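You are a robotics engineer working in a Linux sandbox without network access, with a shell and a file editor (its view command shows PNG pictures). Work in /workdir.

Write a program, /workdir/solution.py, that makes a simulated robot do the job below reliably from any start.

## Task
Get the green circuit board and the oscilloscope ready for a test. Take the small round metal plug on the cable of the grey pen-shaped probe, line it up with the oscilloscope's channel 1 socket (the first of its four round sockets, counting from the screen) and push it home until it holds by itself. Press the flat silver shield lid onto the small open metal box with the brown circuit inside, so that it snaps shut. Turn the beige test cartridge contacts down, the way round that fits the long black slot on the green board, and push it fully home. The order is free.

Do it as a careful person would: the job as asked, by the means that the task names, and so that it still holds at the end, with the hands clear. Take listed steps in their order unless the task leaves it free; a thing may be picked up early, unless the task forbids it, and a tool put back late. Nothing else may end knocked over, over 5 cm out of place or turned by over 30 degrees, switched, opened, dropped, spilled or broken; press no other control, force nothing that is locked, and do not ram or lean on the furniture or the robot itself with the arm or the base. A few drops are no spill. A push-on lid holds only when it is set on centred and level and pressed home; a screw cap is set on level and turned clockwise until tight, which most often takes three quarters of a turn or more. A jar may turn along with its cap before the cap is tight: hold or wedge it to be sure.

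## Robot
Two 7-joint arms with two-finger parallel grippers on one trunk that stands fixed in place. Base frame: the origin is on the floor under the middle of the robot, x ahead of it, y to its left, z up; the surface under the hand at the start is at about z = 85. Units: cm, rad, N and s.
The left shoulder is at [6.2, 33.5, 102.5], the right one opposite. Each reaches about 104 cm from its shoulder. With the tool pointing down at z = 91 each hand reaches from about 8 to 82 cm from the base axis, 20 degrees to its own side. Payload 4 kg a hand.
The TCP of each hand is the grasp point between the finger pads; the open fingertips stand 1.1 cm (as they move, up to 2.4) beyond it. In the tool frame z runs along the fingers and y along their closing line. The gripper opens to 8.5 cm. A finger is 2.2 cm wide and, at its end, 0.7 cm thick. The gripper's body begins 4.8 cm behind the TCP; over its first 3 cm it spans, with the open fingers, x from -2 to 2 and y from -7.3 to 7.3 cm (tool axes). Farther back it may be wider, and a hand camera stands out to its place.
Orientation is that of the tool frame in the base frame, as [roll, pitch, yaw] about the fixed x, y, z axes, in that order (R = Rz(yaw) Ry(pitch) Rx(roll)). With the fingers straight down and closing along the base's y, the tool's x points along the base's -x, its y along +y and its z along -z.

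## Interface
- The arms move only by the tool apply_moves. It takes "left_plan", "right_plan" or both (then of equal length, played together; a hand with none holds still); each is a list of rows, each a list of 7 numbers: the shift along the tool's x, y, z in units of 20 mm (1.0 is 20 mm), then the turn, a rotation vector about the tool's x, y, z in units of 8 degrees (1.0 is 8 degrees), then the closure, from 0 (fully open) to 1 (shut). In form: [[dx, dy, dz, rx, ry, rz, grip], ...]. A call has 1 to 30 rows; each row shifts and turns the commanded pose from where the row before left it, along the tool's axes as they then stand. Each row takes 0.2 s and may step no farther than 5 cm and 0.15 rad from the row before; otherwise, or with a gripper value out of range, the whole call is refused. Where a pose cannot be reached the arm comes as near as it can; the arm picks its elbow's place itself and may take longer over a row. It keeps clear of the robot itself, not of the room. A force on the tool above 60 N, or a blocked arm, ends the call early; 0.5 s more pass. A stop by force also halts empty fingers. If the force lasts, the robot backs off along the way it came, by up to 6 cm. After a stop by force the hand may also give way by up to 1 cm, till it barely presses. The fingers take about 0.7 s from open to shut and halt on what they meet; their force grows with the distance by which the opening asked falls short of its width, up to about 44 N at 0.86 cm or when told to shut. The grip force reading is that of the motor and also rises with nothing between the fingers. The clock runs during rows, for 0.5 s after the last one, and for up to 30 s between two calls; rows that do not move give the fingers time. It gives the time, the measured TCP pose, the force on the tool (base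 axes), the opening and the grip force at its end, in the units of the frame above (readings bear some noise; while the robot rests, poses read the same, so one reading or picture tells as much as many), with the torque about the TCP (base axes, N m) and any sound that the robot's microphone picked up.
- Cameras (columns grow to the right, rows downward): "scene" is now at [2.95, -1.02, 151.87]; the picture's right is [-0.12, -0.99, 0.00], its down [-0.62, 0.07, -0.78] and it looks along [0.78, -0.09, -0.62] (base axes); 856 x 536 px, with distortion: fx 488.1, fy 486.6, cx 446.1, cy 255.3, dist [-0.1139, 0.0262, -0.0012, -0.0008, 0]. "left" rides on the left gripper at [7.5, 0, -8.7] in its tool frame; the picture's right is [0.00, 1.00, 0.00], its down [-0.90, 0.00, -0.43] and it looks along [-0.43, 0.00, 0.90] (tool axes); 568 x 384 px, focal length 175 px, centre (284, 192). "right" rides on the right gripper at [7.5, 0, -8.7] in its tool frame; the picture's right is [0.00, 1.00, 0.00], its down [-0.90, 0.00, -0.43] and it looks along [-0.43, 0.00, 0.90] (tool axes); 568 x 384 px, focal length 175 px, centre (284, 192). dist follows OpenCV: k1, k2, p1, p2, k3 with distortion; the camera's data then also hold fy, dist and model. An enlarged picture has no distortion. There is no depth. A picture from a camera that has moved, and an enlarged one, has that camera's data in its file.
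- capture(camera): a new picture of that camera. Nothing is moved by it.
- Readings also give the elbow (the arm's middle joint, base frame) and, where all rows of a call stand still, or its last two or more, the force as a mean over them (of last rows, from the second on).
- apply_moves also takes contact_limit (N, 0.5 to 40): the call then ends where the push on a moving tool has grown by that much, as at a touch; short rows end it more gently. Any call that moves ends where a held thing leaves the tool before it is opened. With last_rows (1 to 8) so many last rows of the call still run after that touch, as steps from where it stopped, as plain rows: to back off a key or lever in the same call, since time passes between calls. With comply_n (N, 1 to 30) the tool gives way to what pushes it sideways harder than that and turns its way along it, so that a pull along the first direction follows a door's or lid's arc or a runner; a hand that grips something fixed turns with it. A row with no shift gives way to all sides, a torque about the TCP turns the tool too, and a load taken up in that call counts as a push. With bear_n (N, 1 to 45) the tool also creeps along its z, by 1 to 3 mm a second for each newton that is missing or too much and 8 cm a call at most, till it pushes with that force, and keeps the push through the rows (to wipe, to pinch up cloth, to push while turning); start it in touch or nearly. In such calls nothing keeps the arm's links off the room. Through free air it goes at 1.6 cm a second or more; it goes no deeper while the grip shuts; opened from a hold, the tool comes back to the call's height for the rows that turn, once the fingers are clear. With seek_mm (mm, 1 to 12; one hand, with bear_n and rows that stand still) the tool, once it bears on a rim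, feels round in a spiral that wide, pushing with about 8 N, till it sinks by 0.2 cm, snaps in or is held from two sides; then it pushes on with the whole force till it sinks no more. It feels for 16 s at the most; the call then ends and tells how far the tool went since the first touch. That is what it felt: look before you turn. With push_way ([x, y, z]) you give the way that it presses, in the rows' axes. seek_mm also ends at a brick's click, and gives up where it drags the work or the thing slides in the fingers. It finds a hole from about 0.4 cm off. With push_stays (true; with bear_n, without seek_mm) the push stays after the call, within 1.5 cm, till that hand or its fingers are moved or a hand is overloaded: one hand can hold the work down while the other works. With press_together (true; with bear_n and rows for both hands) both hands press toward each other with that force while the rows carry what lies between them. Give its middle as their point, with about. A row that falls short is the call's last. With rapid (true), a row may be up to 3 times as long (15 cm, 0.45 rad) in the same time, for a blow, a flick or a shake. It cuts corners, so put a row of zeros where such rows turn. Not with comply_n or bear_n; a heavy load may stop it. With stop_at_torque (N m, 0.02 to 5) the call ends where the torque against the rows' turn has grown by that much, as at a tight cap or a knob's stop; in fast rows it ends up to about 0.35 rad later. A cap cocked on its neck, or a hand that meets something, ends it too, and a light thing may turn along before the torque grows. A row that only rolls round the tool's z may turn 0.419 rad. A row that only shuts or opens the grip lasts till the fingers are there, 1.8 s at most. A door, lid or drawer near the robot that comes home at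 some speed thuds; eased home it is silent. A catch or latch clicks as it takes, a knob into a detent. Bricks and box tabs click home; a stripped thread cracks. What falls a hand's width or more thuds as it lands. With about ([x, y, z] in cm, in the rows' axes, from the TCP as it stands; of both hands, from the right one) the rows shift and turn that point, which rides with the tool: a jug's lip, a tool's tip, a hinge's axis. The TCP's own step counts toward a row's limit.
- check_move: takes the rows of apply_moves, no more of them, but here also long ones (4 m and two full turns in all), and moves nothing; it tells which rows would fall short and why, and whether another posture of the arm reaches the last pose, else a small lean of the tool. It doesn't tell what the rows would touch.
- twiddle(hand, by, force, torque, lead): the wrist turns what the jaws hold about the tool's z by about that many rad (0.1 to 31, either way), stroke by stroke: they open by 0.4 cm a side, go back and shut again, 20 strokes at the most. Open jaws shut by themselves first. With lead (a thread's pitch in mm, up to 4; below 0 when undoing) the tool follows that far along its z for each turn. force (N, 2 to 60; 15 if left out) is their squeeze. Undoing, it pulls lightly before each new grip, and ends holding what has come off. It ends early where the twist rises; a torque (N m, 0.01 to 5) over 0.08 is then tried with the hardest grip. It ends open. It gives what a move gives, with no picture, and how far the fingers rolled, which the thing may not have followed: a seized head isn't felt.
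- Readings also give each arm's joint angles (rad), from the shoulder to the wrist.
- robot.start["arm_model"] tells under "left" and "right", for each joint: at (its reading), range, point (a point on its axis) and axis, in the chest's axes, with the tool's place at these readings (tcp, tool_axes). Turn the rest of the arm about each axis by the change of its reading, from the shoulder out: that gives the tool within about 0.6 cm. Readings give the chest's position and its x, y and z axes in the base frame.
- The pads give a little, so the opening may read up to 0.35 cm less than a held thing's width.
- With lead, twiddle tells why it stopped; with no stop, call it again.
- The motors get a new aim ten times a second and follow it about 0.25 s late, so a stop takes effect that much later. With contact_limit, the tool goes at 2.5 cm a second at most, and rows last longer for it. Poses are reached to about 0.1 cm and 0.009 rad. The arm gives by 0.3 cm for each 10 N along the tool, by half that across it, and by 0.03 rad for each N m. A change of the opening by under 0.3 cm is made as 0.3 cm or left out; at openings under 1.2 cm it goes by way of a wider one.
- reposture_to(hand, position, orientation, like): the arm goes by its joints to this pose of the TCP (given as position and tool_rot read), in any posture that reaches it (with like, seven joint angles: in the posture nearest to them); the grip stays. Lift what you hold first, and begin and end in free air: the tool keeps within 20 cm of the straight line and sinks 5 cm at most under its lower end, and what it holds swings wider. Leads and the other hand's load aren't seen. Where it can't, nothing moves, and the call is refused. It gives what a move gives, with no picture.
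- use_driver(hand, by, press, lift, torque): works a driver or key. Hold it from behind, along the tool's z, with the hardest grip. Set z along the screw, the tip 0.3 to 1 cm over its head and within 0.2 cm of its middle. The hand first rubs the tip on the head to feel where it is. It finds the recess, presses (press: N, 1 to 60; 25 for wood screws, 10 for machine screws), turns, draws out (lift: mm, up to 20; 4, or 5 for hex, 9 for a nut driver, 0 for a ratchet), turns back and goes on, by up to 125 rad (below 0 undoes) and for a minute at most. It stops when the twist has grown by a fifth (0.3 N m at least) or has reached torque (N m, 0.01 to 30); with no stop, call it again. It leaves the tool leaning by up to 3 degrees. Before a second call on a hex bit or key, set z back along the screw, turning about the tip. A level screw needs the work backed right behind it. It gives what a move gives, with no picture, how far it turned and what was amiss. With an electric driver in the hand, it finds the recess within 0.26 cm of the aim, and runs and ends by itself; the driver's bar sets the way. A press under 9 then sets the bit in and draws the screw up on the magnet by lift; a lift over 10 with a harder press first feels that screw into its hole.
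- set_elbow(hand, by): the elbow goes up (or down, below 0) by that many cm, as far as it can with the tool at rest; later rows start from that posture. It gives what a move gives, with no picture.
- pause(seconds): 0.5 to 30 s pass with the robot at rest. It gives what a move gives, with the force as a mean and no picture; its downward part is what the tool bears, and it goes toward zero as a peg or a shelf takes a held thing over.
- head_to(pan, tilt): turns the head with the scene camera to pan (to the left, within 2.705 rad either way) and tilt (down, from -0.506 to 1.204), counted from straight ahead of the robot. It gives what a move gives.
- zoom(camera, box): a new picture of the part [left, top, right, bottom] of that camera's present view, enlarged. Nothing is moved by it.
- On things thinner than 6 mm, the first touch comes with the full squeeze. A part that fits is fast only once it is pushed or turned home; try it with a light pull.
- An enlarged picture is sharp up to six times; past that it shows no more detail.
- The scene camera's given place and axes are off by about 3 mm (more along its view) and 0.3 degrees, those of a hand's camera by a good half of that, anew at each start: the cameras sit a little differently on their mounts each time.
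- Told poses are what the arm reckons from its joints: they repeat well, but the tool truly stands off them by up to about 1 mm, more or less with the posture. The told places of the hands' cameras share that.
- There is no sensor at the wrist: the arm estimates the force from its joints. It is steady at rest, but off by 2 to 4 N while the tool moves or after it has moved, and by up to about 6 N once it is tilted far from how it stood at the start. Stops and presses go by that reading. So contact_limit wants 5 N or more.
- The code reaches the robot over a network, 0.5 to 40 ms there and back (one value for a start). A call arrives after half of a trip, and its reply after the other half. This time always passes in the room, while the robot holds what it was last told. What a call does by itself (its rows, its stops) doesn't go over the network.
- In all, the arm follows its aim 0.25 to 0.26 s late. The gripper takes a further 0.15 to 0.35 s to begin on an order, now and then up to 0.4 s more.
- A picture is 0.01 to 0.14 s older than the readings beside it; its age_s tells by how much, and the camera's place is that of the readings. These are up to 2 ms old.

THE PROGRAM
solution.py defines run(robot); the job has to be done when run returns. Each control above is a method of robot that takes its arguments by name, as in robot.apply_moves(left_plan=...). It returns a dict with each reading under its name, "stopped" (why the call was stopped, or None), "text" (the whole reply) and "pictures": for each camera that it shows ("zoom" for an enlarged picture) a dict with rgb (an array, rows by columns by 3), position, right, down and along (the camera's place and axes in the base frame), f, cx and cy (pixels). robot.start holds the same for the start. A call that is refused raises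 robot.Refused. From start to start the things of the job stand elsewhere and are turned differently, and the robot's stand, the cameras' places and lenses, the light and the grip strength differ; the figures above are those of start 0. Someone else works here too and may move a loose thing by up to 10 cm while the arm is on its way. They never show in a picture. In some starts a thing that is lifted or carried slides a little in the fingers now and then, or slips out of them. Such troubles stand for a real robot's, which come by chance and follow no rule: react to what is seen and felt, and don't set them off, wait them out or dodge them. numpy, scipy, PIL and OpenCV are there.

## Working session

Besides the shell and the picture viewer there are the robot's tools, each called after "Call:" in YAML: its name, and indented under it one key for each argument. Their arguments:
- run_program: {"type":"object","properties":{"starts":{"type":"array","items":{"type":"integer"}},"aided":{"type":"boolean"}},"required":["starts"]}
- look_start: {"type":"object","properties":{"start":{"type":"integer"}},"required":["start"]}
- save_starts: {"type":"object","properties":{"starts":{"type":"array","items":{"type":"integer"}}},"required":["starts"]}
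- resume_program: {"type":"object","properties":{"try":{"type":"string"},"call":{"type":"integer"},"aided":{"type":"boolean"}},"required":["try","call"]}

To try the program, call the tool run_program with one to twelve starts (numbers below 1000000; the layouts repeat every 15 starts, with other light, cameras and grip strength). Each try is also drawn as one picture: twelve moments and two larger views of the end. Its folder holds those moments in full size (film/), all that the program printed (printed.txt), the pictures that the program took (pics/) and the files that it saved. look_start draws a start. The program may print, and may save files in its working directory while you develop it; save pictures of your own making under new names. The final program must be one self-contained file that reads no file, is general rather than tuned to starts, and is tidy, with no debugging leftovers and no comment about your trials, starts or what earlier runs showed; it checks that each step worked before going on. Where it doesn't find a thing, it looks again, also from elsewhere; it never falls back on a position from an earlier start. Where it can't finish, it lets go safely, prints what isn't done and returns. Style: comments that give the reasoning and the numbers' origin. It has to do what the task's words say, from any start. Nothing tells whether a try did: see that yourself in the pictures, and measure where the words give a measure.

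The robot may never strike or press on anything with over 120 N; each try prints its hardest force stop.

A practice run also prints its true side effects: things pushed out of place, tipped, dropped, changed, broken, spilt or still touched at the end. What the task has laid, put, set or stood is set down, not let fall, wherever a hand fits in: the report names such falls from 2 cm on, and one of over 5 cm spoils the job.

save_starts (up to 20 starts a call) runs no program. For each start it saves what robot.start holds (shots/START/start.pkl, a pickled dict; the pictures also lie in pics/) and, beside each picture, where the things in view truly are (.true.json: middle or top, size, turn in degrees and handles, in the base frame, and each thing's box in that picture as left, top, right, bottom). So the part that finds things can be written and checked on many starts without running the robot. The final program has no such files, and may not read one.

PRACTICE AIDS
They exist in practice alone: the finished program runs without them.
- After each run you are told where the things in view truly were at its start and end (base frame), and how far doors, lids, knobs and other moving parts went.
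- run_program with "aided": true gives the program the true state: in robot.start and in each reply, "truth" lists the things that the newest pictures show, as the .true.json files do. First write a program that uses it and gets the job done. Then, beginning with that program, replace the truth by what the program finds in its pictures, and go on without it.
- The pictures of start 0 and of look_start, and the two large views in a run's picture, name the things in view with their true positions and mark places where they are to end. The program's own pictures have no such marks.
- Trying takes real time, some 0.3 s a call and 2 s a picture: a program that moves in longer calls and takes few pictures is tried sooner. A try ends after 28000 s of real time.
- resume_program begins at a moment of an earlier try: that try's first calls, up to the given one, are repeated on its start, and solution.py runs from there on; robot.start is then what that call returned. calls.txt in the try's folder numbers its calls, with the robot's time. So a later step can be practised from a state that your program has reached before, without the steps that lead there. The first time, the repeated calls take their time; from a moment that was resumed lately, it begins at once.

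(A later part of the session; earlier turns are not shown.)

```bash
cd /workdir; cat dev/p1_core.py
```

```text
import contextlib
import itertools
import re

import cv2
import numpy as np
from numpy.linalg import inv, norm
from scipy.ndimage import gaussian_filter1d, map_coordinates
from scipy.optimize import least_squares
from scipy.spatial.transform import Rotation

# ---------------------------------------------------------------------------
# Geometry. A pose is a 4 x 4 matrix; lengths are in cm, angles in degrees.
# ---------------------------------------------------------------------------

X, Y, Z = np.eye(3)


def shift(*by):
    """The pose that only shifts, by a vector or by its three numbers."""
    pose = np.eye(4)
    pose[:3, 3] = np.hstack(by)
    return pose


def turn(vector):
    """The pose that only turns, by a rotation vector."""
    pose = np.eye(4)
    pose[:3, :3] = cv2.Rodrigues(np.radians(np.asarray(vector, float)))[0]
    return pose


def axes(x, z):
    """The pose that has these x and z axes."""
    pose = np.eye(4)
    pose[:3, :3] = np.c_[x, np.cross(z, x), z]
    return pose


def place(pose):
    return pose[:3, 3].copy()


def carried(pose, points):
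    """Where points lie that are given in the pose's own frame."""
    return np.asarray(points, float) @ pose[:3, :3].T + pose[:3, 3]


def turn_between(a, b):
    """The rotation vector from pose a to pose b, in the axes of a."""
    return np.degrees(Rotation.from_matrix(a[:3, :3].T @ b[:3, :3]).as_rotvec())


def heading(vector):
    return np.degrees(np.arctan2(vector[1], vector[0]))


def wrapped(angle):
    return (angle + 180) % 360 - 180


def tilt(pose):
    """How far its z axis is off the vertical, whichever way up."""
    return np.degrees(np.arccos(min(abs(pose[2, 2]), 1)))


def face_up(pose):
    return pose if pose[2, 2] > 0 else pose @ turn(180 * X)


def levelled(pose):
    """The same pose without its tilt, and the same way up."""
    return shift(place(pose)) @ turn(heading(pose[:, 0]) * Z) @ inv(face_up(pose)) @ pose


def over(pose, x, y):
    """The same pose over another place of the bench."""
    return shift(x - pose[0, 3], y - pose[1, 3], 0) @ pose


def tool(yaw=0.0, lean=0.0):
    """Fingers down, the camera on the side `yaw`; then the fingers swing toward that side."""
    return turn(yaw * Z) @ axes(X, -Z) @ turn(lean * Y)


# ---------------------------------------------------------------------------
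# Pictures
# ---------------------------------------------------------------------------

# The median grey of the bench as each camera shows it when well exposed; the hands' own fingers darken theirs.
MEDIAN_GREY = {"scene": 114, "left": 93, "right": 93}


class View:
    """An undistorted picture with the pose of its camera (right, down, along)."""

    def __init__(self, picture, exposure=1.0, pose=None):
        if pose is None:
            pose = shift(picture["position"])
            pose[:3, :3] = np.c_[picture["right"], picture["down"], picture["along"]]
        self.pose = pose
        self.rgb = np.asarray(picture["rgb"], np.float32)
        # A fourth layer is high on bare metal, and low on mat, wood and board alike.
        self.layers = np.dstack([self.rgb, self.rgb.min(2) - 0.5 * self.rgb.max(2)])
        smooth = cv2.GaussianBlur(self.rgb, (0, 0), 0.7)   # against the grain
        self.hsv = cv2.cvtColor(smooth / (255 * exposure), cv2.COLOR_RGB2HSV).clip(0, (360, 1, 1))
        self.f = picture["f"]
        self.centre = np.array([picture["cx"], picture["cy"]], float)

    def depth(self, points):
        return (points - self.pose[:3, 3]) @ self.pose[:3, 2]

    def pixels(self, points):
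        """Array indices (column, row); the camera counts from the pixels' corners."""
        local = (points - self.pose[:3, 3]) @ self.pose[:3, :3]
        return self.centre - 0.5 + self.f * local[..., :2] / np.maximum(local[..., 2:], 0.1)

    def inset(self, pixels):
        """How many pixels inside the picture's border they lie; 0 outside it."""
        return np.minimum(pixels, np.array(self.rgb.shape[1::-1]) - 1 - pixels).min(-1).clip(0)

    def blank(self, corners):
        """Give what a body with these corners hides no colour at all."""
        cv2.fillConvexPoly(self.hsv, cv2.convexHull(self.pixels(corners).astype(np.int32)), (0, 0, -1))


# ---------------------------------------------------------------------------
# The robot. Its figures are those of its description and of its arm model.
# ---------------------------------------------------------------------------

TABLE = 85.0                          # the bench top
OPEN = 8.53                           # what the open gripper reads
PAD_GIVE = 0.35                       # by how much the opening may differ from a held thing's width
ROW_SHIFT, ROW_TURN = 2.0, 8.0        # the units of a row
ROWS_A_CALL = 30
MOST_ZOOM = 6
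HAND_PICTURE = np.array([568, 384])
HAND_FOCAL = 175.0
HAND_CAMERA = shift(7.5, 0, -8.7) @ turn(-25.51 * Y) @ axes(Y, Z)   # in the tool's frame
WRIST = 30.95                         # from the TCP back to the wrist's joint
ARM = 73.4                            # from the shoulder to that joint, stretched


class Trouble(Exception):
    """A step did not go as it should."""


def fingertips(opening):
    """How far the tips stand beyond the TCP: on 5.7 cm links they swing from 1.15 (open) to 2.45."""
    return 1.15 + 5.26 * (np.sqrt(1 - (0.659 - (OPEN - opening) / 11.43) ** 2) - 0.752)


class Hand:
    """One arm. Rows count from the commanded pose, which `aim` keeps track of."""

    def __init__(self, rig, name, side):
        self.rig, self.name, self.side = rig, name, side
        self.shoulder = np.array([6.2, 33.5 * side, 102.5])
        self.camera = HAND_CAMERA
        self.aim = self.pose
        self.closure = 0.0
        self.load = None       # the part that it holds,
        self.grip = None       # that part's pose in the tool's frame,
        self.slipped = False   # and whether the robot has felt it leave

    def reading(self, what):
        return self.rig.readings[f"{self.name}_{what}"]

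    @property
    def pose(self):
        pose = shift(self.reading("position"))
        pose[:3, :3] = Rotation.from_euler("xyz", self.reading("tool_rot")).as_matrix()
        return pose

    @property
    def force(self):
        return np.array(self.reading("wrist_force"))

    @property
    def width(self):
        """How wide the load is between the pads."""
        return self.load.size[abs(self.grip[1, :3]).argmax()]

    @property
    def holds(self):
        """Whether the load is still between the pads, as far as the hand can feel."""
        return not self.slipped and abs(self.reading("opening") - self.width) <= PAD_GIVE

    def swing_and_yaw(self, pose):
        """Split an orientation into a swing from straight down and a yaw; also give the wrist's twist.

        The last joint is mid-range when the camera faces away from the shoulder
        and ends short of half a turn either way, so the twist counts from there.
        """
        axis = np.cross(-Z, pose[:3, 2])
        swing = axis / max(norm(axis), 1e-9) * np.degrees(np.arctan2(norm(axis), -pose[2, 2]))
        outward = heading(place(pose) - self.shoulder)
        twist = wrapped(heading((turn(-swing) @ pose)[:3, 0]) - outward)
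        return swing, outward + twist, twist

    def stretch(self, pose):
        return norm(carried(pose, -WRIST * Z) - self.shoulder)

    def strain(self, pose):
        """0 with the arm bent to 50 cm and the wrist mid-range, 1 just short of the end of either."""
        return max(abs(self.stretch(pose) - 50) / (ARM - 0.5 - 50), abs(self.swing_and_yaw(pose)[2]) / 175)

    def first_in_reach(self, choices, pose_for=np.asarray):
        """The first choice whose pose leaves the arm 7 % of its room, else the least strained."""
        return min(choices, key=lambda choice: max(self.strain(pose_for(choice)), 0.93))

    def rows_between(self, first, last, step):
        """Rows of up to `step` cm along a straight line, which never wind the wrist past its end."""
        start, end = (np.hstack([*self.swing_and_yaw(pose)[:2], place(pose)]) for pose in (first, last))

        def path(count):
            mixes = np.linspace(start, end, count + 1)
            return [shift(mix[4:]) @ turn(mix[:3]) @ tool(mix[3]) for mix in mixes]

        coarse = path(10)
        angle = 10 * max(norm(turn_between(a, b)) for a, b in zip(coarse, coarse[1:]))
        # A row may turn 8.6 degrees, or 24 if it only rolls.
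        most = 22 if np.delete(abs(end - start), 3).max() < 1e-9 else 7.5
        poses = path(int(max(norm(end[4:] - start[4:]) / step, angle / most)) + 1)
        return [[*place(inv(a) @ b) / ROW_SHIFT, *turn_between(a, b) / ROW_TURN, self.closure]
                for a, b in zip(poses, poses[1:])]

    def rest(self, count=1):
        """Rows that stand still."""
        return [[0, 0, 0, 0, 0, 0, self.closure]] * count

    def play(self, rows, **options):
        """Run the rows; tell why they were stopped, or None."""
        for first in range(0, len(rows), ROWS_A_CALL):
            plan = {f"{self.name}_plan": np.round(rows[first:first + ROWS_A_CALL], 6).tolist()}
            stopped = self.rig.call("apply_moves", **plan, **options)["stopped"]
            if stopped:
                self.aim = self.pose
                self.slipped |= "left the tool" in stopped
                return stopped
        return None

    def push_to(self, goal, step=0.2, via=(), **options):
        """Command a pose that the tool may not get to, as when it presses."""
        poses = [self.aim, *via, goal]
        rows = [row for first, last in zip(poses, poses[1:]) for row in self.rows_between(first, last, step)]
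        self.aim = goal
        return self.play(rows + self.rest(), **options)

    def move(self, goal, step=4.0, **options):
        """Move through free air.

        What is left between the aim and the tool is partly the joints' friction
        (about 1 mm) and partly an error in the tracked aim, so the aim takes over
        most of it, and all of a gap that friction cannot explain.
        """
        stopped = self.push_to(goal, step, **options)
        gap, twist = place(inv(self.aim) @ self.pose), turn_between(self.aim, self.pose)
        share = 0.6 if norm(gap) < 0.25 else 1.0
        self.aim = self.aim @ shift(share * gap) @ turn(share * twist)
        return stopped

    def open_to(self, opening):
        self.closure = float(np.clip(1 - opening / OPEN, 0, 1))
        self.play(self.rest())

    def look(self, points, margin):
        """An enlarged picture that holds some points, with `margin` cm round them."""
        pose = self.pose @ self.camera
        local = carried(inv(pose), points)
        scale = HAND_FOCAL / np.maximum(local[:, 2:], 1)
        low, high = ((local[:, :2] - margin) * scale).min(0), ((local[:, :2] + margin) * scale).max(0)
        half = HAND_PICTURE / 2 * np.clip(max((high - low) / HAND_PICTURE), 1 / MOST_ZOOM, 1)
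        centre = np.clip((HAND_PICTURE + low + high) / 2, half, HAND_PICTURE - half)
        return self.rig.zoom(self.name, centre, half, pose)

    def look_round(self, point, margin):
        """A picture in which to search round a point: without the fingers, which look like grey parts."""
        view, opening = self.look([point], margin), self.reading("opening")
        ends = ((1.2, opening / 2, opening / 2 + 0.9, fingertips(opening)), (2, opening / 2, 7.3, -4.8))
        for side in (1, -1):
            view.blank(carried(self.pose, [(x, side * y, z) for half, inner, outer, z in ends
                                           for x in (-half, half) for y in (inner, outer)]))
        return view

    def look_at(self, outline, pose, margin):
        """An enlarged picture of the edges that show on a part."""
        pieces = np.array(outline(place(inv(pose) @ self.pose @ self.camera)), float)
        return self.look(carried(pose, pieces[:, :3]), margin)


class Rig:
    """The robot with its latest readings."""

    def __init__(self, robot):
        self.robot = robot
        self.readings = robot.start
        self.snapped = False   # a catch snaps as it takes, and pops as it lets go
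        head = robot.start["pictures"]["scene"]
        self.head_place = np.array(head["position"])
        self.head_centre = np.array([head["cx"], head["cy"]])
        self.head_half = np.array(head["rgb"].shape[1::-1]) / 2
        self.head_focal = head["f"]
        # Light and cameras differ in brightness, so colours are judged against each camera's first picture.
        self.exposures = {camera: float(np.median(robot.start["pictures"][camera]["rgb"].mean(2))) / grey
                          for camera, grey in MEDIAN_GREY.items()}
        self.left, self.right = Hand(self, "left", 1), Hand(self, "right", -1)

    def ask(self, control, **arguments):
        try:
            return getattr(self.robot, control)(**arguments)
        except self.robot.Refused as refusal:
            raise Trouble(f"a call was refused: {refusal}") from refusal

    def call(self, control, **arguments):
        """A control that moves something: keep its readings, and listen for the catches."""
        self.readings = self.ask(control, **arguments)
        for sounds in re.findall(r"heard:(.*)", self.readings["text"]):
            for sound in re.findall(r"snap|click|pop", sounds):
                self.snapped = sound != "pop"
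        return self.readings

    def zoom(self, camera, centre, half, pose=None):
        box = [int(round(value)) for value in (*(centre - half), *(centre + half))]
        return View(self.ask("zoom", camera=camera, box=box)["pictures"]["zoom"], self.exposures[camera], pose)

    def look(self, pan, dip, span):
        """Turn the head; an enlarged picture that is `span` degrees high."""
        self.call("head_to", pan=float(np.radians(pan)), tilt=float(np.radians(dip)))
        half = self.head_half * self.head_focal * np.tan(np.radians(span / 2)) / self.head_half[1]
        return self.zoom("scene", self.head_centre, half)
```

```bash
cd /workdir; sed -n 1,420p dev/p2_vision.py
```

```text
# ---------------------------------------------------------------------------
# Measuring: a part's edges are fitted to a picture
# ---------------------------------------------------------------------------
# An edge is a list of short pieces. A piece holds its middle (columns 0-2), half
# its run (3-5), the side on which its mix of the picture's layers is higher (6-8),
# that mix (9-12), and whether it is a thin line instead of a step (13).

RED, BLUE, PALE = np.eye(4)[[0, 2, 3]]
LIGHT, GREEN = np.array([1, 1, 1, 0]) / 3, np.array([-1, 1, 0, 0])
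DARK, WARM = -LIGHT, RED - BLUE
ANY = np.zeros(4)   # whatever contrast there is, for edges with a changing background


def edge(start, end, higher, mix, thin=False, piece=0.4):
    """A straight edge, in pieces about `piece` cm long."""
    start, end = np.array(start, float), np.array(end, float)
    count = max(1, round(norm(end - start) / piece))
    half = (end - start) / count / 2
    return [[*(start + (2 * i + 1) * half), *half, *higher, *mix, thin] for i in range(count)]


def rectangle(centre, size, sign, mix, thin=False):
    """A level rectangle without the last 2 mm to its corners; sign 1 where the inside is higher."""
    pieces = []
    for out, along in ((X, Y), (-X, Y), (Y, X), (-Y, X)):
        middle = np.array(centre) + out * np.r_[size, 0] / 2
        run = along * (np.r_[size, 0] / 2 - 0.2)
        pieces += edge(middle - run, middle + run, -sign * out, mix, thin)
    return pieces


def circle(centre, radius, sign, mix, thin=False, plane=(X, Y), angles=range(0, 360, 45)):
    """Short tangents to a circle; sign 1 where the inside is higher."""
    pieces = []
    for angle in np.radians(angles):
        out = np.cos(angle) * plane[0] + np.sin(angle) * plane[1]
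        along = np.cos(angle) * plane[1] - np.sin(angle) * plane[0]
        pieces.append([*(centre + radius * out), *(0.15 * radius * along), *(-sign * out), *mix, thin])
    return pieces


def rod(eye, start, end, radius, mix, facing=(), taper=0.0, piece=0.4):
    """The two outlines of a round rod as seen from `eye`, or those that face every way of `facing`."""
    along = (end - start) / norm(end - start)
    toward = np.cross(np.cross(along, eye - start), along)
    cosine = min(radius / norm(toward), 1)
    toward /= norm(toward)
    pieces = []
    for side in (1, -1):
        out = cosine * toward + side * np.sqrt(1 - cosine ** 2) * np.cross(along, toward)
        if all(out @ way > 0 for way in facing):
            pieces += edge(start + radius * out, end + (radius - taper) * out, -out, mix, piece=piece)
    return pieces


def block(eye, size, radius, lengths):
    """The outline of a block whose edges are rounded, so each is a quarter of a rod.

    `lengths` are those of the pieces along x, y and z.
    """
    core = np.array(size) / 2 - radius
    pieces = []
    for along, piece in zip((X, Y, Z), lengths):
        first, second = np.roll(along, 1), np.roll(along, 2)
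        for facing in itertools.product((first, -first), (second, -second)):
            middle = sum(facing) * core
            pieces += rod(eye, middle - along * core, middle + along * core, radius, ANY, facing, piece=piece)
    return pieces


def trace(view, pose, pieces, reach):
    """Look across each piece, up to `reach` cm, for its edge.

    Gives which pieces have found one, and for those its normal and its place in the picture.
    """
    middles = carried(pose, pieces[:, :3])
    at = view.pixels(middles)
    run = view.pixels(carried(pose, pieces[:, :3] + pieces[:, 3:6])) - at
    higher = view.pixels(carried(pose, pieces[:, :3] + 0.01 * pieces[:, 6:9])) - at
    normal = run[:, ::-1] * [1, -1] / norm(run, axis=1, keepdims=True)
    normal *= np.sign((normal * higher).sum(1, keepdims=True))

    # The layers every half pixel across each piece, as a mean along it, with 5 pixels to spare for the filters.
    reach = max(reach * view.f / view.depth(middles).mean(), 2.0)
    across = np.arange(-int(2 * reach) - 10, int(2 * reach) + 11) / 2
    grid = (at[:, None, None] + across[:, None, None] * normal[:, None, None]
            + np.linspace(-1, 1, 9)[:, None] * run[:, None, None])
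    layers = np.stack([map_coordinates(view.layers[..., i], grid.T[::-1], order=1, mode="nearest").T.mean(2)
                       for i in range(4)], -1)

    # A step shows as a slope, a thin line as a crest.
    slope = 2 * gaussian_filter1d(layers, 2.0, axis=1, order=1)
    crest = -5 * gaussian_filter1d(layers, 2.5, axis=1, order=2)
    mix = pieces[:, None, 9:13]
    answer = (np.where(pieces[:, 13, None, None] > 0, crest, slope) * mix).sum(2)
    answer = np.where(mix.any(2), answer, norm(slope[..., :3], axis=2) / 1.7)

    # The strongest peak, nearer ones preferred; a parabola through it tells its place between the samples.
    peaks = (answer >= np.roll(answer, 1, 1)) & (answer > np.roll(answer, -1, 1)) & (abs(across) <= reach)
    best = np.where(peaks, answer * (1 - 0.6 * (across / reach) ** 2), -1).argmax(1).clip(1, len(across) - 2)
    rows = np.arange(len(pieces))
    before, top, after = (answer[rows, best + i] for i in (-1, 0, 1))
    offset = across[best] + 0.25 * (before - after) / np.minimum(before - 2 * top + after, -1e-6)
    found = peaks[rows, best] & (top > 1.5) & (view.inset(at) > 5)   # 1.5 grey levels a pixel tops the grain
    return found, normal[found], (at + offset[:, None] * normal)[found]


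def fit(view, outline, guess, slack, reach=0.3, frame=None):
    """The pose that lays a part's edges on the picture's, and the share of them that match to 0.3 mm.

    `outline` gives the edges that show from a place in the part's own frame.
    `slack` tells how far the guess may be off along and about each of its own
    axes, or those of `frame`. In five rounds the search narrows from `reach` to 0.4 mm.
    """
    frame = guess if frame is None else frame
    local = inv(frame) @ guess

    def moved(change):
        return frame @ shift(change[:3]) @ turn(change[3:]) @ local

    def misses(change, middles, normal, seen):
        points = carried(moved(change), middles)
        return ((view.pixels(points) - seen) * normal).sum(1) * view.depth(points) / view.f

    def costs(change, window, traced):
        # Wrong edges count ever less the farther off they are.
        errors = misses(change, *traced) / (window / 2.5)
        return np.r_[errors / np.sqrt(1 + errors ** 2), 0.3 * change / slack]

    change = np.zeros(6)
    for window in np.geomspace(reach, 0.04, 5):
        pieces = np.array(outline(carried(inv(moved(change)), place(view.pose))), float)
        found, normal, seen = trace(view, moved(change), pieces, window)
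        traced = pieces[found, :3], normal, seen
        change = least_squares(costs, change, args=(window, traced), x_scale=[1, 1, 1, 20, 20, 20], method="lm").x
    return moved(change), np.sum(abs(misses(change, *traced)) < 0.03) / len(pieces)


# The parts' edges as seen from `eye`. All sizes were measured from close pictures of the parts.

def finger_edges(eye):
    """The open pads against the wooden bench, in the tool's frame."""
    pieces = []
    for side in (Y, -Y):
        face = side * OPEN / 2
        pieces += edge(face + (-1.11, 0, -2.4), face + (-1.11, 0, 0.4), -X, RED)
        pieces += edge(face + (-0.6, 0, 1.14), face + (0.6, 0, 1.14), Z, RED, piece=0.2)
        for corner, out, mix in (((1.0, 0, 0.92), Z, WARM), ((-1.11, 0, -2.59), -Z, RED)):
            pieces += edge(face + corner + 0.05 * side, face + corner + 0.45 * side, out, mix, piece=0.1)
    return pieces


def lid_edges(eye):
    """From the middle of the top face, x along the length; two holes tell its ends apart.

    Where the skirt shows, its two edges are easily mixed up, so that side is left out.
    """
    sides = [piece for piece in rectangle((0, 0, 0), LID.size[:2], 1, PALE)
             if (piece[:3] - eye) @ piece[6:9] < 0.15 * abs(eye[2])]
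    return sides + circle((1.19, -1.8, 0), 0.2, -1, PALE) + circle((0, 1.8, 0), 0.2, -1, PALE)


def box_edges(eye):
    """From the middle of the bright rim, x toward the lime connector."""
    return rectangle((0, 0, 0), BOX.size[:2], 1, LIGHT, thin=True)


def rim_edges(eye):
    """What shows of the box past the lid held over it: the near side, and 5 mm of those next to it."""
    out = max((X, -X, Y, -Y), key=lambda way: way @ eye)
    pieces = [piece for piece in box_edges(eye) if piece[6:9] @ out < -0.5]
    for side in (np.cross(Z, out), np.cross(out, Z)):
        corner = (out + side) * BOX.size / 2
        pieces += edge(corner - 0.1 * out, corner - 0.5 * out, side, LIGHT, thin=True, piece=0.08)
    return pieces


def cartridge_edges(eye):
    """From the middle of the body, x away from the contacts, z out of the label."""
    if abs(eye[2]) < 3:
        # Edge-on, only the two ends and the crease between them tell where it is: many pieces there.
        crease = np.array([2.815, 3.553 * np.sign(eye[1]), 0])
        return (block(eye, CARTRIDGE.size, 0.22, (0.6, 0.6, 0.1))
                + edge(crease - 0.4 * Z, crease + 0.4 * Z, X, ANY, piece=0.08))
    pieces = block(eye, CARTRIDGE.size, 0.22, (0.4, 0.4, 0.4))
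    if eye[2] > 0:   # the dark window and the white label show
        pieces += rectangle((0.81, 0, 0.7), (1.38, 5.18), -1, LIGHT)
        pieces += rectangle((-1.5, 0, 0.7), (2.0, 6.0), 1, BLUE)
    return pieces


def slot_edges(eye):
    """From the middle of the mouth, y along it, x away from the board's gold edge.

    A chip's dot and end, a hole and two wires beside it tell how far off it is.
    """
    pieces = (circle((-2.165, 1.327, -1.06), 0.157, 1, LIGHT) + circle((1.817, 0, -1.47), 0.296, -1, LIGHT)
              + edge((-2.4, -2.515, -1.06), (-1.5, -2.51, -1.06), -Y, GREEN, piece=0.3)
              + edge((3.11, -0.3, -1.35), (3.1, 0.6, -1.35), X, LIGHT, thin=True, piece=0.3)
              + edge((3.555, 0.05, -1.35), (3.53, 0.95, -1.35), X, LIGHT, thin=True, piece=0.3))
    for side in (X, -X):
        pieces += edge(0.44 * side - 2.2 * Y, 0.44 * side + 2.2 * Y, side, GREEN)
    for end in (Y, -Y):   # the ears with their brass eyelets, unless the housing hides them
        if 2.2 - eye @ end < 0.4 * eye[2]:
            rim = 2.99 * end - (1.53 if eye @ end > 3 else 0.65) * Z
            pieces += circle(2.678 * end - 0.65 * Z, 0.166, 1, RED, thin=True)
            pieces += edge(rim - 0.3 * X, rim + 0.3 * X, end, GREEN, piece=0.2)
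    return pieces


def socket_edges(eye):
    """From the mouth of socket 1, x into the panel: the insulators, tubes and rings of all four."""
    pieces = []
    for mouth in np.arange(4)[:, None] * (0, -3.4, 0.046):
        pieces += circle(mouth, 0.23, 1, LIGHT, plane=(Y, Z))
        pieces += rod(eye, mouth + 0.1 * X, mouth + 0.9 * X, 0.483, ANY)
        pieces += circle(mouth + 1.55 * X, 0.854, 1, ANY, plane=(Y, Z), angles=range(0, 181, 20))
    return pieces


def plug_edges(eye):
    """From the middle of the dark body, x toward the metal barrel with its groove.

    The pads hide the body's sides. The taper of the cable's sleeve tells how far off the plug is.
    """
    return (rod(eye, 1.5 * X, 2.9 * X, 0.71, ANY)
            + circle(2.97 * X, 0.71, 1, ANY, plane=(Y, Z), angles=range(30, 151, 15))
            + circle(1.656 * X, 0.71, 1, DARK, thin=True, plane=(Y, Z), angles=range(45, 136, 15))
            + edge((1.345, -0.6, 0.7), (1.345, 0.6, 0.7), X, LIGHT)
            + rod(eye, -1.7 * X, -2.5 * X, 0.348, DARK, taper=0.125, piece=0.2))


# ---------------------------------------------------------------------------
# Finding: a part's coloured patches are searched for in the bench's plane
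# ---------------------------------------------------------------------------
# A patch is a level rectangle in the part's frame: a colour test, its middle, its size.

def colour(hue=(0, 360), saturation=(0, 1), value=(0, 1), wanted=True):
    """A test on an HSV picture."""
    def test(hsv):
        inside = (hsv[..., 0] - hue[0]) % 360 <= hue[1] - hue[0]
        for channel, (low, high) in ((1, saturation), (2, value)):
            inside &= (low <= hsv[..., channel]) & (hsv[..., channel] <= high)
        return (inside == wanted).astype(np.float32)
    return test


def border(size, test):
    """Four patches just outside a rectangle."""
    x, y = np.array(size) / 2 + 0.3
    return ([(test, (side * x, 0, 0), (0.5, size[1])) for side in (1, -1)]
            + [(test, (0, side * y, 0), (size[0], 0.5)) for side in (1, -1)])


def colour_map(views, test, cells, height, step):
    """How much of each cell of a level grid passes a colour test, blended from all pictures."""
    points = np.dstack([cells, np.full(cells.shape[:2], height)])
    shown = weights = np.zeros(cells.shape[:2])
    for view in views:
        pixels = view.pixels(points).astype(np.float32)
        blur = 0.4 * step * view.f / (view.pose[2, 3] - height + 5)   # to about a cell
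        mask = cv2.GaussianBlur(test(view.hsv), (0, 0), blur)
        weight = view.inset(pixels) ** 2   # pictures darken toward their borders
        shown = shown + weight * cv2.remap(mask, pixels, None, cv2.INTER_LINEAR)
        weights = weights + weight
    return (shown / np.maximum(weights, 1)).astype(np.float32)


def search(views, patches, height, centre, reach, step, yaws, passed=()):
    """The best pose of a part that lies level at some height, and its score.

    The score is the geometric mean of how much of each patch has its colour, so
    a thing has to show them all. Places within 3 cm of those `passed` are left out.
    """
    radius = int(max(norm(np.abs(at[:2]) + np.array(size) / 2) for _, at, size in patches) / step) + 1
    near = step * np.stack(np.mgrid[-radius:radius + 1, -radius:radius + 1], -1)
    counts = (np.array(reach) / step).astype(int) + radius
    cells = np.array(centre)[:2] + step * np.stack(np.mgrid[-counts[0]:counts[0] + 1, -counts[1]:counts[1] + 1], -1)
    maps = [colour_map(views, test, cells, height + at[2], step) for test, at, _ in patches]
    cells = cells[radius:-radius, radius:-radius]
    allowed = np.all([norm(cells - spot[:2], axis=2) > 3 for spot in passed], axis=0)
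    found = []
    for yaw in yaws:
        local = near @ turn(yaw * Z)[:2, :2]
        score = 0
        for shown, (_, at, size) in zip(maps, patches):
            patch = np.clip((np.array(size) / 2 - abs(local - at[:2])) / step + 0.5, 0, 1).prod(2)
            share = cv2.matchTemplate(shown, (patch / patch.sum()).astype(np.float32), cv2.TM_CCORR)
            score = score + np.log(np.maximum(share, 0.01)) / len(maps)
        score = np.exp(score) * allowed
        cell = np.unravel_index(score.argmax(), score.shape)
        found.append((shift(cells[cell], height) @ turn(yaw * Z), score[cell]))
    return max(found, key=lambda one: one[1])


def locate(views, part, centre, reach, fallen, passed=()):
    """Search in steps of 3 mm at every heading, then finely; None if nothing looks like the part.

    One that has fallen may lie on its face or on other things, which are up to
    2.2 cm high, and may look foreshortened, so it need not score as high.
    """
    looks = [(0, part.least, part.patches), *(part.fallen_looks if fallen else ())]
    heights = part.height + np.array([0, 1.1, 2.2] if fallen else [0])
    found = []
    for (roll, least, patches), height in itertools.product(looks, heights):
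        pose, _ = search(views, patches, height, centre, reach, 0.3, range(0, 360, 10), passed)
        yaws = heading(pose[:, 0]) + np.arange(-10, 11, 2)
        pose, score = search(views, patches, height, place(pose), (0.8, 0.8), 0.1, yaws)
        found.append((pose @ turn(roll * X), score - least))
    pose, surplus = max(found, key=lambda one: one[1])
    return pose if surplus >= (-0.12 if fallen else 0) else None


class Part:
    def __init__(self, name, edges, height, least, patches, size=None, fallen_looks=()):
        self.name, self.edges, self.patches = name, edges, patches
        self.height = height               # of its frame when it rests on the bench, or on the 2 mm mat there
        self.least = least                 # the lowest score that counts as found, well under its usual one
        self.size = size                   # along the axes of its frame
        self.fallen_looks = fallen_looks   # other ways in which it may lie: a roll, a lowest score, patches


# The colours are those of the parts in pictures, with room for the light and the cameras' colour cast.
GREY = colour(saturation=(0, 0.32), value=(0.3, 1))
STEEL = colour(saturation=(0, 0.27), value=(0.2, 1))
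NICKEL = colour(saturation=(0, 0.42), value=(0.2, 1))
SLATE = colour(saturation=(0, 0.28), value=(0, 0.45))
BLACK = colour(value=(0, 0.22))
COLOURED = colour(saturation=(0.27, 1))
WOOD_OR_MAT = colour((15, 215), (0.3, 1))
BROWN, NOT_BROWN = (colour((10, 45), (0.6, 1), (0, 0.6), wanted) for wanted in (True, False))
LACQUER, NOT_LACQUER = (colour((130, 180), (0.25, 1), (0.25, 1), wanted) for wanted in (True, False))
BEIGE, NOT_BEIGE = (colour((28, 70), (0.17, 0.47), (0.3, 1), wanted) for wanted in (True, False))
GOLD = colour((30, 80), (0.22, 0.7), (0.3, 1))
SCARLET = colour((-15, 12), (0.35, 1), (0.15, 1))
LIME = colour((55, 110), (0.35, 1), (0.15, 1))
CONTACTS = (colour((35, 170), (0.25, 1)), (-3.7, 0, 0.1), (1.1, 3.3))   # gold on green

LID = Part("lid", lid_edges, height=85.6, least=0.8, size=(7.36, 5.62, 0.4), patches=[
    *[(STEEL, (x, y, 0), (3.5, 2.65)) for x in (-1.8, 1.8) for y in (-1.38, 1.38)],
    *border((7.5, 5.7), COLOURED)])

BOX = Part("box", box_edges, height=87.39, least=0.62, size=(7.11, 5.37, 2.2), patches=[
    (BROWN, (0, 0, 0), (7.0, 5.2)),              # the circuit
    (LIME, (2.57, 0.45, -0.5), (0.45, 3.0)),     # its connector
    (SCARLET, (-0.52, 1.78, -0.7), (0.7, 0.7)),  # its coil
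    *border((7.2, 5.4), NOT_BROWN)])

CARTRIDGE = Part("cartridge", cartridge_edges, height=85.9, least=0.77, size=(5.8, 7.2, 1.4), patches=[
    (colour((20, 110), (0.08, 0.6), (0.25, 1)), (2.2, 0, 0.7), (1.3, 7.0)),   # so pale a hue varies widely
    (BLACK, (0.8, 0, 0.7), (1.4, 5.2)),          # the window
    (GREY, (-1.5, 0, 0.7), (2.0, 6.0)),          # the label
    CONTACTS],
    # Its plain back has to score higher, for pale wood looks much like it.
    fallen_looks=[(180, 0.9, [*[(BEIGE, (x, y, 0.7), (2.7, 3.4)) for x in (-1.4, 1.4) for y in (-1.75, 1.75)],
                              CONTACTS, *border((6.2, 7.6), NOT_BEIGE)])])

SLOT = Part("slot", slot_edges, height=87.17, least=0.68, patches=[
    (NOT_LACQUER, (0, 0, -0.3), (0.9, 5.8)),
    (colour(value=(0, 0.5)), (0, 0, 0), (0.9, 4.4)),
    (SLATE, (-2.1, 0, -1.05), (1.5, 5.0)),       # the chip beside it
    (GOLD, (-5.25, 0, -1.5), (1.1, 7.2)),        # the board's edge
    (LACQUER, (-3.8, 0, -1.5), (1.6, 5.0)),
    (LACQUER, (2.6, 0.5, -1.5), (2.0, 4.0))])

SOCKET = Part("socket", socket_edges, height=88.25, least=0.33, patches=[
    (colour((12, 35), (0.35, 1), (0.2, 1)), (1.4, 0, 0.6), (0.5, 1.2)),   # the rings of sockets 1, 3 and 4
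    (SCARLET, (1.4, -6.8, 0.7), (0.5, 1.2)),
    (colour((70, 130), (0.2, 1)), (1.4, -10.2, 0.7), (0.5, 1.2)),
    (colour(value=(0, 0.33)), (1.2, 4, 4.5), (1.0, 6.0)),                 # the screen, next to socket 1
    (GREY, (1.2, -5, 2.2), (0.8, 10.0))])                                 # the panel


def plug_patches(ground):
    return [(SLATE, (0, 0, 0.6), (2.7, 1.4)),
            (NICKEL, (2.2, 0, 0.5), (1.4, 1.3)),
            (colour(value=(0, 0.3)), (-2.0, 0, 0), (1.2, 0.5)),           # the cable's sleeve
            (ground, (3.6, 0, 0.5), (0.7, 1.4)),                          # free ground ahead and beside
            *[(ground, (1.5, side * 1.2, 0.6), (3.0, 0.4)) for side in (1, -1)],
            *[(ground, (-3.8, side * 0.55, -0.3), (1.6, 0.4)) for side in (1, -1)]]


# Red ground counts only after a fall, for pliers with red handles look much like a plug on it.
PLUG = Part("plug", plug_edges, height=85.73, least=0.88, size=(2.7, 1.48, 1.48),
            patches=plug_patches(WOOD_OR_MAT), fallen_looks=[(0, 0.82, plug_patches(COLOURED))])
```

```bash
cd /workdir; sed -n 1,360p dev/p3_job.py
```

```text
# ---------------------------------------------------------------------------
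# The job
# ---------------------------------------------------------------------------

BENCH = (60, 0), (36, 75)   # the middle of the bench, and how far from it the arms can work
CLEAR = 104.0               # a height of the TCP that clears all things in mid bench
FIRM = 30.0                 # the most that a push fit takes, in N
TOUCH = 5.0                 # the lightest touch that tops the error of the arm's force estimate

# How far a guess may be off, along and about a part's axes or, if held, the tool's.
RESTING = (1, 1, 0.3, 0.2, 0.2, 10)        # on the bench it lies level
FALLEN = (1, 1, 1.5, 15, 15, 10)           # after a fall it may lean on something
HELD = (0.5, 0.02, 0.5, 0.06, 0.5, 0.06)   # in the fingers it can only slide in the pads' plane
MATCH = 0.62                               # a true fit matches a greater share of the edges than this

LID_SEAT = shift(0, 0, 0.45)   # the lid's top as it meets the box, from the rim
CARD_TIP = shift(-4.5, 0, 0)   # the end of the contacts, in the cartridge's frame
UPRIGHT = axes(Z, -X)          # the cartridge in the slot's frame; its label says "label to the gold edge"
PLUG_TIP = shift(2.97, 0, 0)   # the end of the barrel, in the plug's frame


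def squared(grip):
    """A part's pose in the tool as the jaws force it: centred, and flat against the pads."""
    normal = grip[:3, abs(grip[1, :3]).argmax()]
    rotation = turn(np.degrees(np.cross(normal, Y)) * np.sign(normal[1])) @ shift(-place(grip)) @ grip
    return shift(place(grip) * (1, 0, 1)) @ rotation


class Push:
    """A held part on its way along `way`: at `target` it meets the mouth, `home` cm farther it is home."""

    def __init__(self, hand, target, way, home):
        self.hand, self.target, self.way, self.home = hand, target, way, home
        self.unloaded = hand.force
        hand.rig.snapped = False

    @property
    def depth(self):
        return (place(self.hand.pose @ self.hand.grip) - place(self.target)) @ self.way

    @property
    def force(self):
        return (self.unloaded - self.hand.force) @ self.way

    def press(self, force):
        """Push on up to a force or a snap. The arm gives 1 cm for about 20 N, so a step adds 3 to 8 N."""
        for _ in range(12):
            missing = force - self.force
            if self.hand.rig.snapped or missing < 1.5 or self.depth > self.home + 0.6:
                break
            if self.hand.push_to(shift(self.way * np.clip(missing / 20, 0.15, 0.4)) @ self.hand.aim):
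                break

    def ease(self):
        """Take most of the push off, lest the hand lurch as it lets go.

        The force may read up to 6 N too high, so a little stays: it must not become a pull.
        """
        for _ in range(3):
            if self.force > 8:
                self.hand.push_to(shift(-self.way * self.force / 25) @ self.hand.aim, 0.4)

    def seek(self):
        """Feel round on the rim for the mouth, which takes a part only within about 1 mm."""
        self.ease()
        way = self.hand.pose[:3, :3].T @ self.way
        self.hand.play(self.hand.rest(2), bear_n=12, seek_mm=3, push_way=way.tolist())
        self.hand.aim = self.hand.pose

    def rock(self, tip, angle):
        """Tip the part about its front end, the one way in which the pads do not square it."""
        pivot = shift(carried(self.hand.grip, place(tip)))
        self.hand.push_to(self.hand.aim @ pivot @ turn(angle * Y) @ inv(pivot), 0.2)

    def finish(self):
        """Ease off; with no snap back out step by step, for the catch may still take."""
        self.ease()
        for _ in range(8):
            if not self.hand.rig.snapped and self.depth > -1.2:
                self.hand.push_to(shift(-0.5 * self.way) @ self.hand.aim, 0.5)
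        if not self.hand.rig.snapped:
            raise Trouble(f"the {self.hand.load.name} did not snap home")


class Job:
    def __init__(self, robot):
        self.rig = Rig(robot)
        self.left, self.right = self.hands = self.rig.left, self.rig.right
        self.places = {}   # the latest pose of each part that has been found
        self.fallen = {}   # where each part that got loose was last held
        self.tiles = []    # the head's latest pictures of the bench
        self.misses = 0    # how often the fingers have shut without the part

    # -- moving ------------------------------------------------------------

    @staticmethod
    def go(hand, goal, step=4.0, **options):
        """Move, and make sure that the hand has met nothing and got there."""
        stopped = hand.move(goal, step, **options)
        if stopped:
            raise Trouble(stopped)
        if norm(place(hand.pose) - place(goal)) > 0.7:
            raise Trouble(f"the {hand.name} hand cannot reach {place(goal).round()}")

    @staticmethod
    def raised(hand, pose, height=CLEAR):
        """Drawn back along the fingers and up to a height, and in where the arm is too short."""
        way = Z - pose[:3, 2]
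        pose = shift(way / way[2] * max(height - pose[2, 3], 0)) @ pose
        inward = (hand.shoulder - place(pose)) * (1, 1, 0)
        return shift(inward / norm(inward) * max(hand.stretch(pose) - ARM + 1.5, 0) * 1.3) @ pose

    def travel(self, hand, goal):
        """Go to a pose; if it is more than a hand's width off, over the top of the things between.

        A load goes no higher than it has to, so that a fall does it no harm.
        """
        angles = np.degrees(hand.reading("joint angles"))
        leans_back, wrung = angles[1] < 0, abs(angles[[2, 4]]).max() > 90
        if leans_back or (wrung and hand.load is None):
            self.unfold(hand)
        if norm(place(goal)[:2] - place(hand.aim)[:2]) > 14:
            height = CLEAR if hand.load is None else max(goal[2, 3], hand.aim[2, 3])
            for pose in (hand.aim, goal):
                if pose[2, 3] < height - 1:
                    self.go(hand, self.raised(hand, pose, height))
        self.go(hand, goal, 3.0)

    def park(self, hand):
        """Out of the head's view and of the other hand's way.

        A load stays over the bench, high enough to pass over the standing cartridge.
        """
        goal = shift(28, 55 * hand.side, 115) @ tool(30 * hand.side, 10)
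        if hand.load:
            high = shift(0, 0, max(98 - hand.aim[2, 3], 0)) @ hand.aim
            self.travel(hand, hand.first_in_reach([over(high, x, 36 * hand.side) for x in range(40, 61, 4)]))
        elif norm(place(hand.pose) - place(goal)) > 1:
            if hand.aim[2, 3] < CLEAR - 1:
                self.go(hand, self.raised(hand, hand.aim))
            hand.move(goal, 3.0)

    def unfold(self, hand):
        """Bring an arm that leans back or is wrung into a plain posture, by its joints.

        On a straight line it might turn over, and then meet a joint's end or drop its elbow.
        The joint angles are those of the arm model with the elbow up, straight ahead.
        """
        if hand.aim[2, 3] < CLEAR - 1:
            hand.move(self.raised(hand, hand.aim), 2.0)
        self.rig.call("reposture_to", hand=hand.name, position=[52, 33.5 * hand.side, 110],
                      orientation=[np.pi, 0, 0], like=[0, 0.35, 0, 1.25, 0, 1.54, 0])
        hand.aim = hand.pose

    @staticmethod
    def lift_off(hand):
        """Rise straight up. After a lasting push the first move only takes the load off."""
        height = hand.pose[2, 3] + 2.5
        for _ in range(4):
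            if hand.pose[2, 3] < height - 0.5:
                hand.aim = hand.pose
                hand.move(shift(0, 0, 2.5) @ hand.aim, 0.8)

    # -- looking -----------------------------------------------------------

    @staticmethod
    def calibrate(hand):
        """Find where the camera sits on its mount, up to 3 mm off, from how it sees its own fingers."""
        slack = (0.3, 0.3, 0.3, 0.01, 0.01, 0.01)
        best = MATCH
        for x, y in ((38, 35), (34, 25), (36, 45)):   # over the bare front of the bench, till the fit is good
            if best < 0.85:
                hand.move(shift(x, y * hand.side, 112) @ tool(0, 35))
                view = hand.look_at(finger_edges, hand.pose, 1.2)
                fingers, _ = fit(view, finger_edges, hand.pose, slack, 0.6)
                fingers, match = fit(view, finger_edges, fingers, slack, 0.3)
                if match > best:
                    best, hand.camera = match, inv(fingers) @ view.pose

    def survey(self):
        """Picture the whole bench with the head, in six overlapping tiles of 40 by 26 degrees."""
        for hand in self.hands:
            self.park(hand)
        self.tiles = [self.rig.look(pan * sweep, dip, 26) for dip, sweep in ((38, 1), (54, -1)) for pan in (-34, 0, 34)]
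        return self.tiles

    def fly_over(self):
        """Picture the bench from above, each empty hand its own half, in three rows from front to back."""
        views = []
        for hand in self.hands:
            if hand.load is None:
                for y, (x, lean) in itertools.product((12, 46), ((53, -10), (58, 20), (63, 45))):
                    self.travel(hand, shift(x, y * hand.side, 112) @ tool(0, lean))
                    views.append(hand.look([carried(hand.pose, (3, 0, 26))], 14))   # just past the fingertips
                self.park(hand)
        return views

    def whereabouts(self, part, passed=()):
        """Where a part was last seen, or else where pictures of the bench show it, to about 1 cm.

        The head's latest pictures come first, round the place of a fall if there was
        one. Then the head looks again, and then the hands do, from above.
        """
        if part in self.places:
            return self.places[part]
        fallen = part in self.fallen
        likely = (self.fallen[part], (18, 18)) if fallen else BENCH
        for views, region in ((lambda: self.tiles or self.survey(), likely), (self.survey, BENCH),
                              (self.fly_over, BENCH)):
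            pose = locate(views(), part, *region, fallen, passed)
            if pose is not None:
                self.places[part] = pose
                return pose
        raise Trouble(f"the {part.name} is nowhere to be seen")

    def measure(self, hand, part, *guesses):
        """A resting part's exact pose from a close picture, or None if it is not there."""
        view = hand.look_at(part.edges, guesses[0], 1.0)
        if part in self.fallen:
            leans = [0 * X] + [angle * axis for angle in (-40, -20, 20, 40) for axis in (X, Y)]
            guesses = [*guesses, *(fit(view, part.edges, guess @ turn(lean), FALLEN, 0.7)[0]
                                   for guess in guesses for lean in leans)]
        fits = [fit(view, part.edges, guess, RESTING) for guess in guesses]
        # Of two fits that match alike, the more level one is likelier.
        pose, match = max(fits, key=lambda one: one[1] - 0.002 * tilt(one[0]))
        if match < MATCH or not -0.6 < pose[2, 3] - part.height < (4 if part in self.fallen else 0.6):
            return None
        self.places[part] = levelled(pose) if tilt(pose) < 3 else pose
        return self.places[part]

    def inspect(self, hand, part, vantage):
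        """Bring a hand to `vantage(pose)` over a part and measure the part from there.

        The part may have been moved by up to 10 cm meanwhile, so the hand first searches
        that far round the place and follows it. Each new attempt looks from a little
        elsewhere; where the hand finds nothing, the whole bench is searched anew.
        """
        failed = []
        for attempt in range(8):
            # A place that has failed twice is that of a thing that only looks alike.
            passed = [one for one, other in itertools.combinations(failed, 2) if norm(one - other) < 3]
            guess, seen = self.whereabouts(part, passed), None
            if hand.stretch(vantage(guess)) < ARM + 3:   # a place far out of reach fails unseen
                self.travel(hand, vantage(guess) @ shift(0, 0.7 * (attempt % 3), -0.7 * (attempt % 3)))
                view = hand.look_round(place(guess), 13)
                seen = locate([view], part, place(guess), (11, 11), part in self.fallen, passed)
                if seen is not None and norm((place(seen) - place(guess))[:2]) > 1.8:
                    self.places[part] = seen
                    continue
                near = seen
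                if seen is None:   # a colour cast may have spoiled one patch; the others still lead to its edges
                    near, _ = search([view], part.patches, part.height, place(guess), (2, 2), 0.1,
                                     [heading(guess[:, 0])])
                ends = (0, 180) if part is LID else (0,)   # its patches look alike both ways round
                pose = self.measure(hand, part, *[near @ turn(end * Z) for end in ends])
                if pose is not None:
                    return pose
            failed.append(place(guess))
            if seen is None or len(failed) % 2 == 0:
                del self.places[part]
                self.tiles = []
        raise Trouble(f"the {part.name} cannot be made out")

    def lose(self, part, pose):
        """A part has got loose at `pose`: the search for it begins under that place."""
        self.fallen[part] = place(pose)
        self.places[part] = shift(place(pose)[:2], part.height) @ turn(heading(pose[:, 0]) * Z)

    @staticmethod
    def check_grip(hand):
        """Measure how the held part lies in the fingers.

        Its weight may have drawn it down. If no such slide fits well, a push or the cable
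        may have shoved or turned it. The guesses lie as far apart as a fit reaches.
        """
        part, grip = hand.load, squared(hand.grip)
        known = hand.pose @ grip
        view = hand.look_at(part.edges, known, 1.3)
        down = hand.pose[2, :3] * (-1, 0, -1)
        down /= max(norm(down), 0.1)

        def best(changes):
            # Of two fits that match alike, the one nearer to the known grip is likelier.
            fits = [fit(view, part.edges, hand.pose @ change @ grip, HELD, frame=hand.pose) for change in changes]
            return max(fits, key=lambda one: one[1] - 0.1 * norm(place(inv(known) @ one[0]))
                       - 0.002 * norm(turn_between(known, one[0])))

        slides = [shift(slide * down) for slide in (0, 0.35, 0.7, 1.05)]
        pose, match = best(slides)
        if match < (MATCH if part is LID else 0.78):   # the thin lid has no room to turn in the fingers
            pose, match = best(slides + [shift(x, 0, z) @ turn(angle * Y) for x in (-0.6, 0, 0.6)
                                         for z in (-0.6, 0, 0.6) for angle in range(-24, 25, 8)])
        if match < MATCH - 0.1:   # the fingers hide some of its edges
            raise Trouble(f"the {part.name} does not show in the {hand.name} hand")
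        hand.grip = inv(hand.pose) @ pose

    # -- taking and letting go ---------------------------------------------

    def seize(self, hand, part, pose):
        """Shut the fingers on a part; they must stop at its width."""
        hand.load, hand.grip, hand.slipped = part, squared(inv(hand.pose) @ pose), False
        # 0.75 cm under the lid's width gives nearly the full force, and spares the box if the lid slips.
        hand.open_to(hand.width - 0.75 if part is LID else 0)
        if not hand.holds:
            hand.load = None
            self.misses += 1
            raise Trouble(f"the {hand.name} hand missed the {part.name}")

    def take(self, hand, part, pose, grasp, gap):
        """Take a part that lies at `pose`, with the tool at `grasp` and the jaws `gap` cm wider than it.

        The part is measured once more from close by. It is low, so the open fingers feel
        for the bench and then rise by 1 mm more than their tips will swing down in shutting.
        """
        hold = inv(pose) @ grasp
        width = part.size[abs(hold[:3, 1]).argmax()]
        hand.open_to(width + gap)
        self.go(hand, grasp @ shift(0, 0, -3.5), 2.0)
        pose = self.measure(hand, part, pose)
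        if pose is None:
            raise Trouble(f"the {part.name} is no longer under the hand")
        grasp = pose @ hold
        up = Z - grasp[2, 1] * grasp[:3, 1]   # in the pads' plane
        self.go(hand, shift(1.6 * up) @ grasp, 1.0)
        swing = (fingertips(width) - fingertips(width + gap)) * -grasp[2, 2]
        if (hand.move(shift(0.2 * up) @ grasp, 0.4, contact_limit=TOUCH + 3)
                or hand.move(shift(-(swing + 0.8) * up) @ grasp, 0.12, contact_limit=TOUCH)):
            grasp = shift((swing + 0.1) * up) @ hand.aim
        hand.move(grasp, 0.2)
        self.seize(hand, part, pose)

    @staticmethod
    def rescue_grasp(hand, part, pose):
        """For a fallen part: as steeply as the arm reaches, and with the camera never low.

        The fingers go 3 mm deep to its sides, or to the lid's ends where those lie more level.
        """
        ends = part is LID and abs(pose[2, 0]) < abs(pose[2, 1]) + 0.1
        tips = shift(0, 0, -fingertips(part.size[0 if ends else 1]))
        grasps = [face_up(pose) @ shift(0, 0, -0.3) @ tool(yaw + 90 * ends, lean) @ tips
                  for lean in range(0, 61, 5) for yaw in (0, 180)]
        return hand.first_in_reach(sorted((grasp for grasp in grasps if grasp[2, 0] > -0.15),
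                                          key=lambda grasp: (round(tilt(grasp)), hand.strain(grasp))))

    def pick(self, hand, part, grasp, gap):
        """Find a part and take it; `grasp(pose)` gives the tool's pose for it.

        One that has fallen so that it leans, or that this grasp is out of reach,
        is first taken from above and laid straight.
        """
        self.park(self.right if hand is self.left else self.left)
        back = shift(-2, 0, -8)   # from there the camera sees the whole part, between the fingers
        hand.open_to(max(part.size[:2]) + gap)
        if part in self.fallen:
            pose = self.inspect(hand, part, lambda pose: self.rescue_grasp(hand, part, pose) @ back)
            # Fingers that point back toward the shoulder by 20 degrees may bend the wrist to its end.
            inward = (hand.shoulder - place(pose))[:2]
            backward = grasp(pose)[:2, 2] @ inward / norm(inward) > np.sin(np.radians(20))
```

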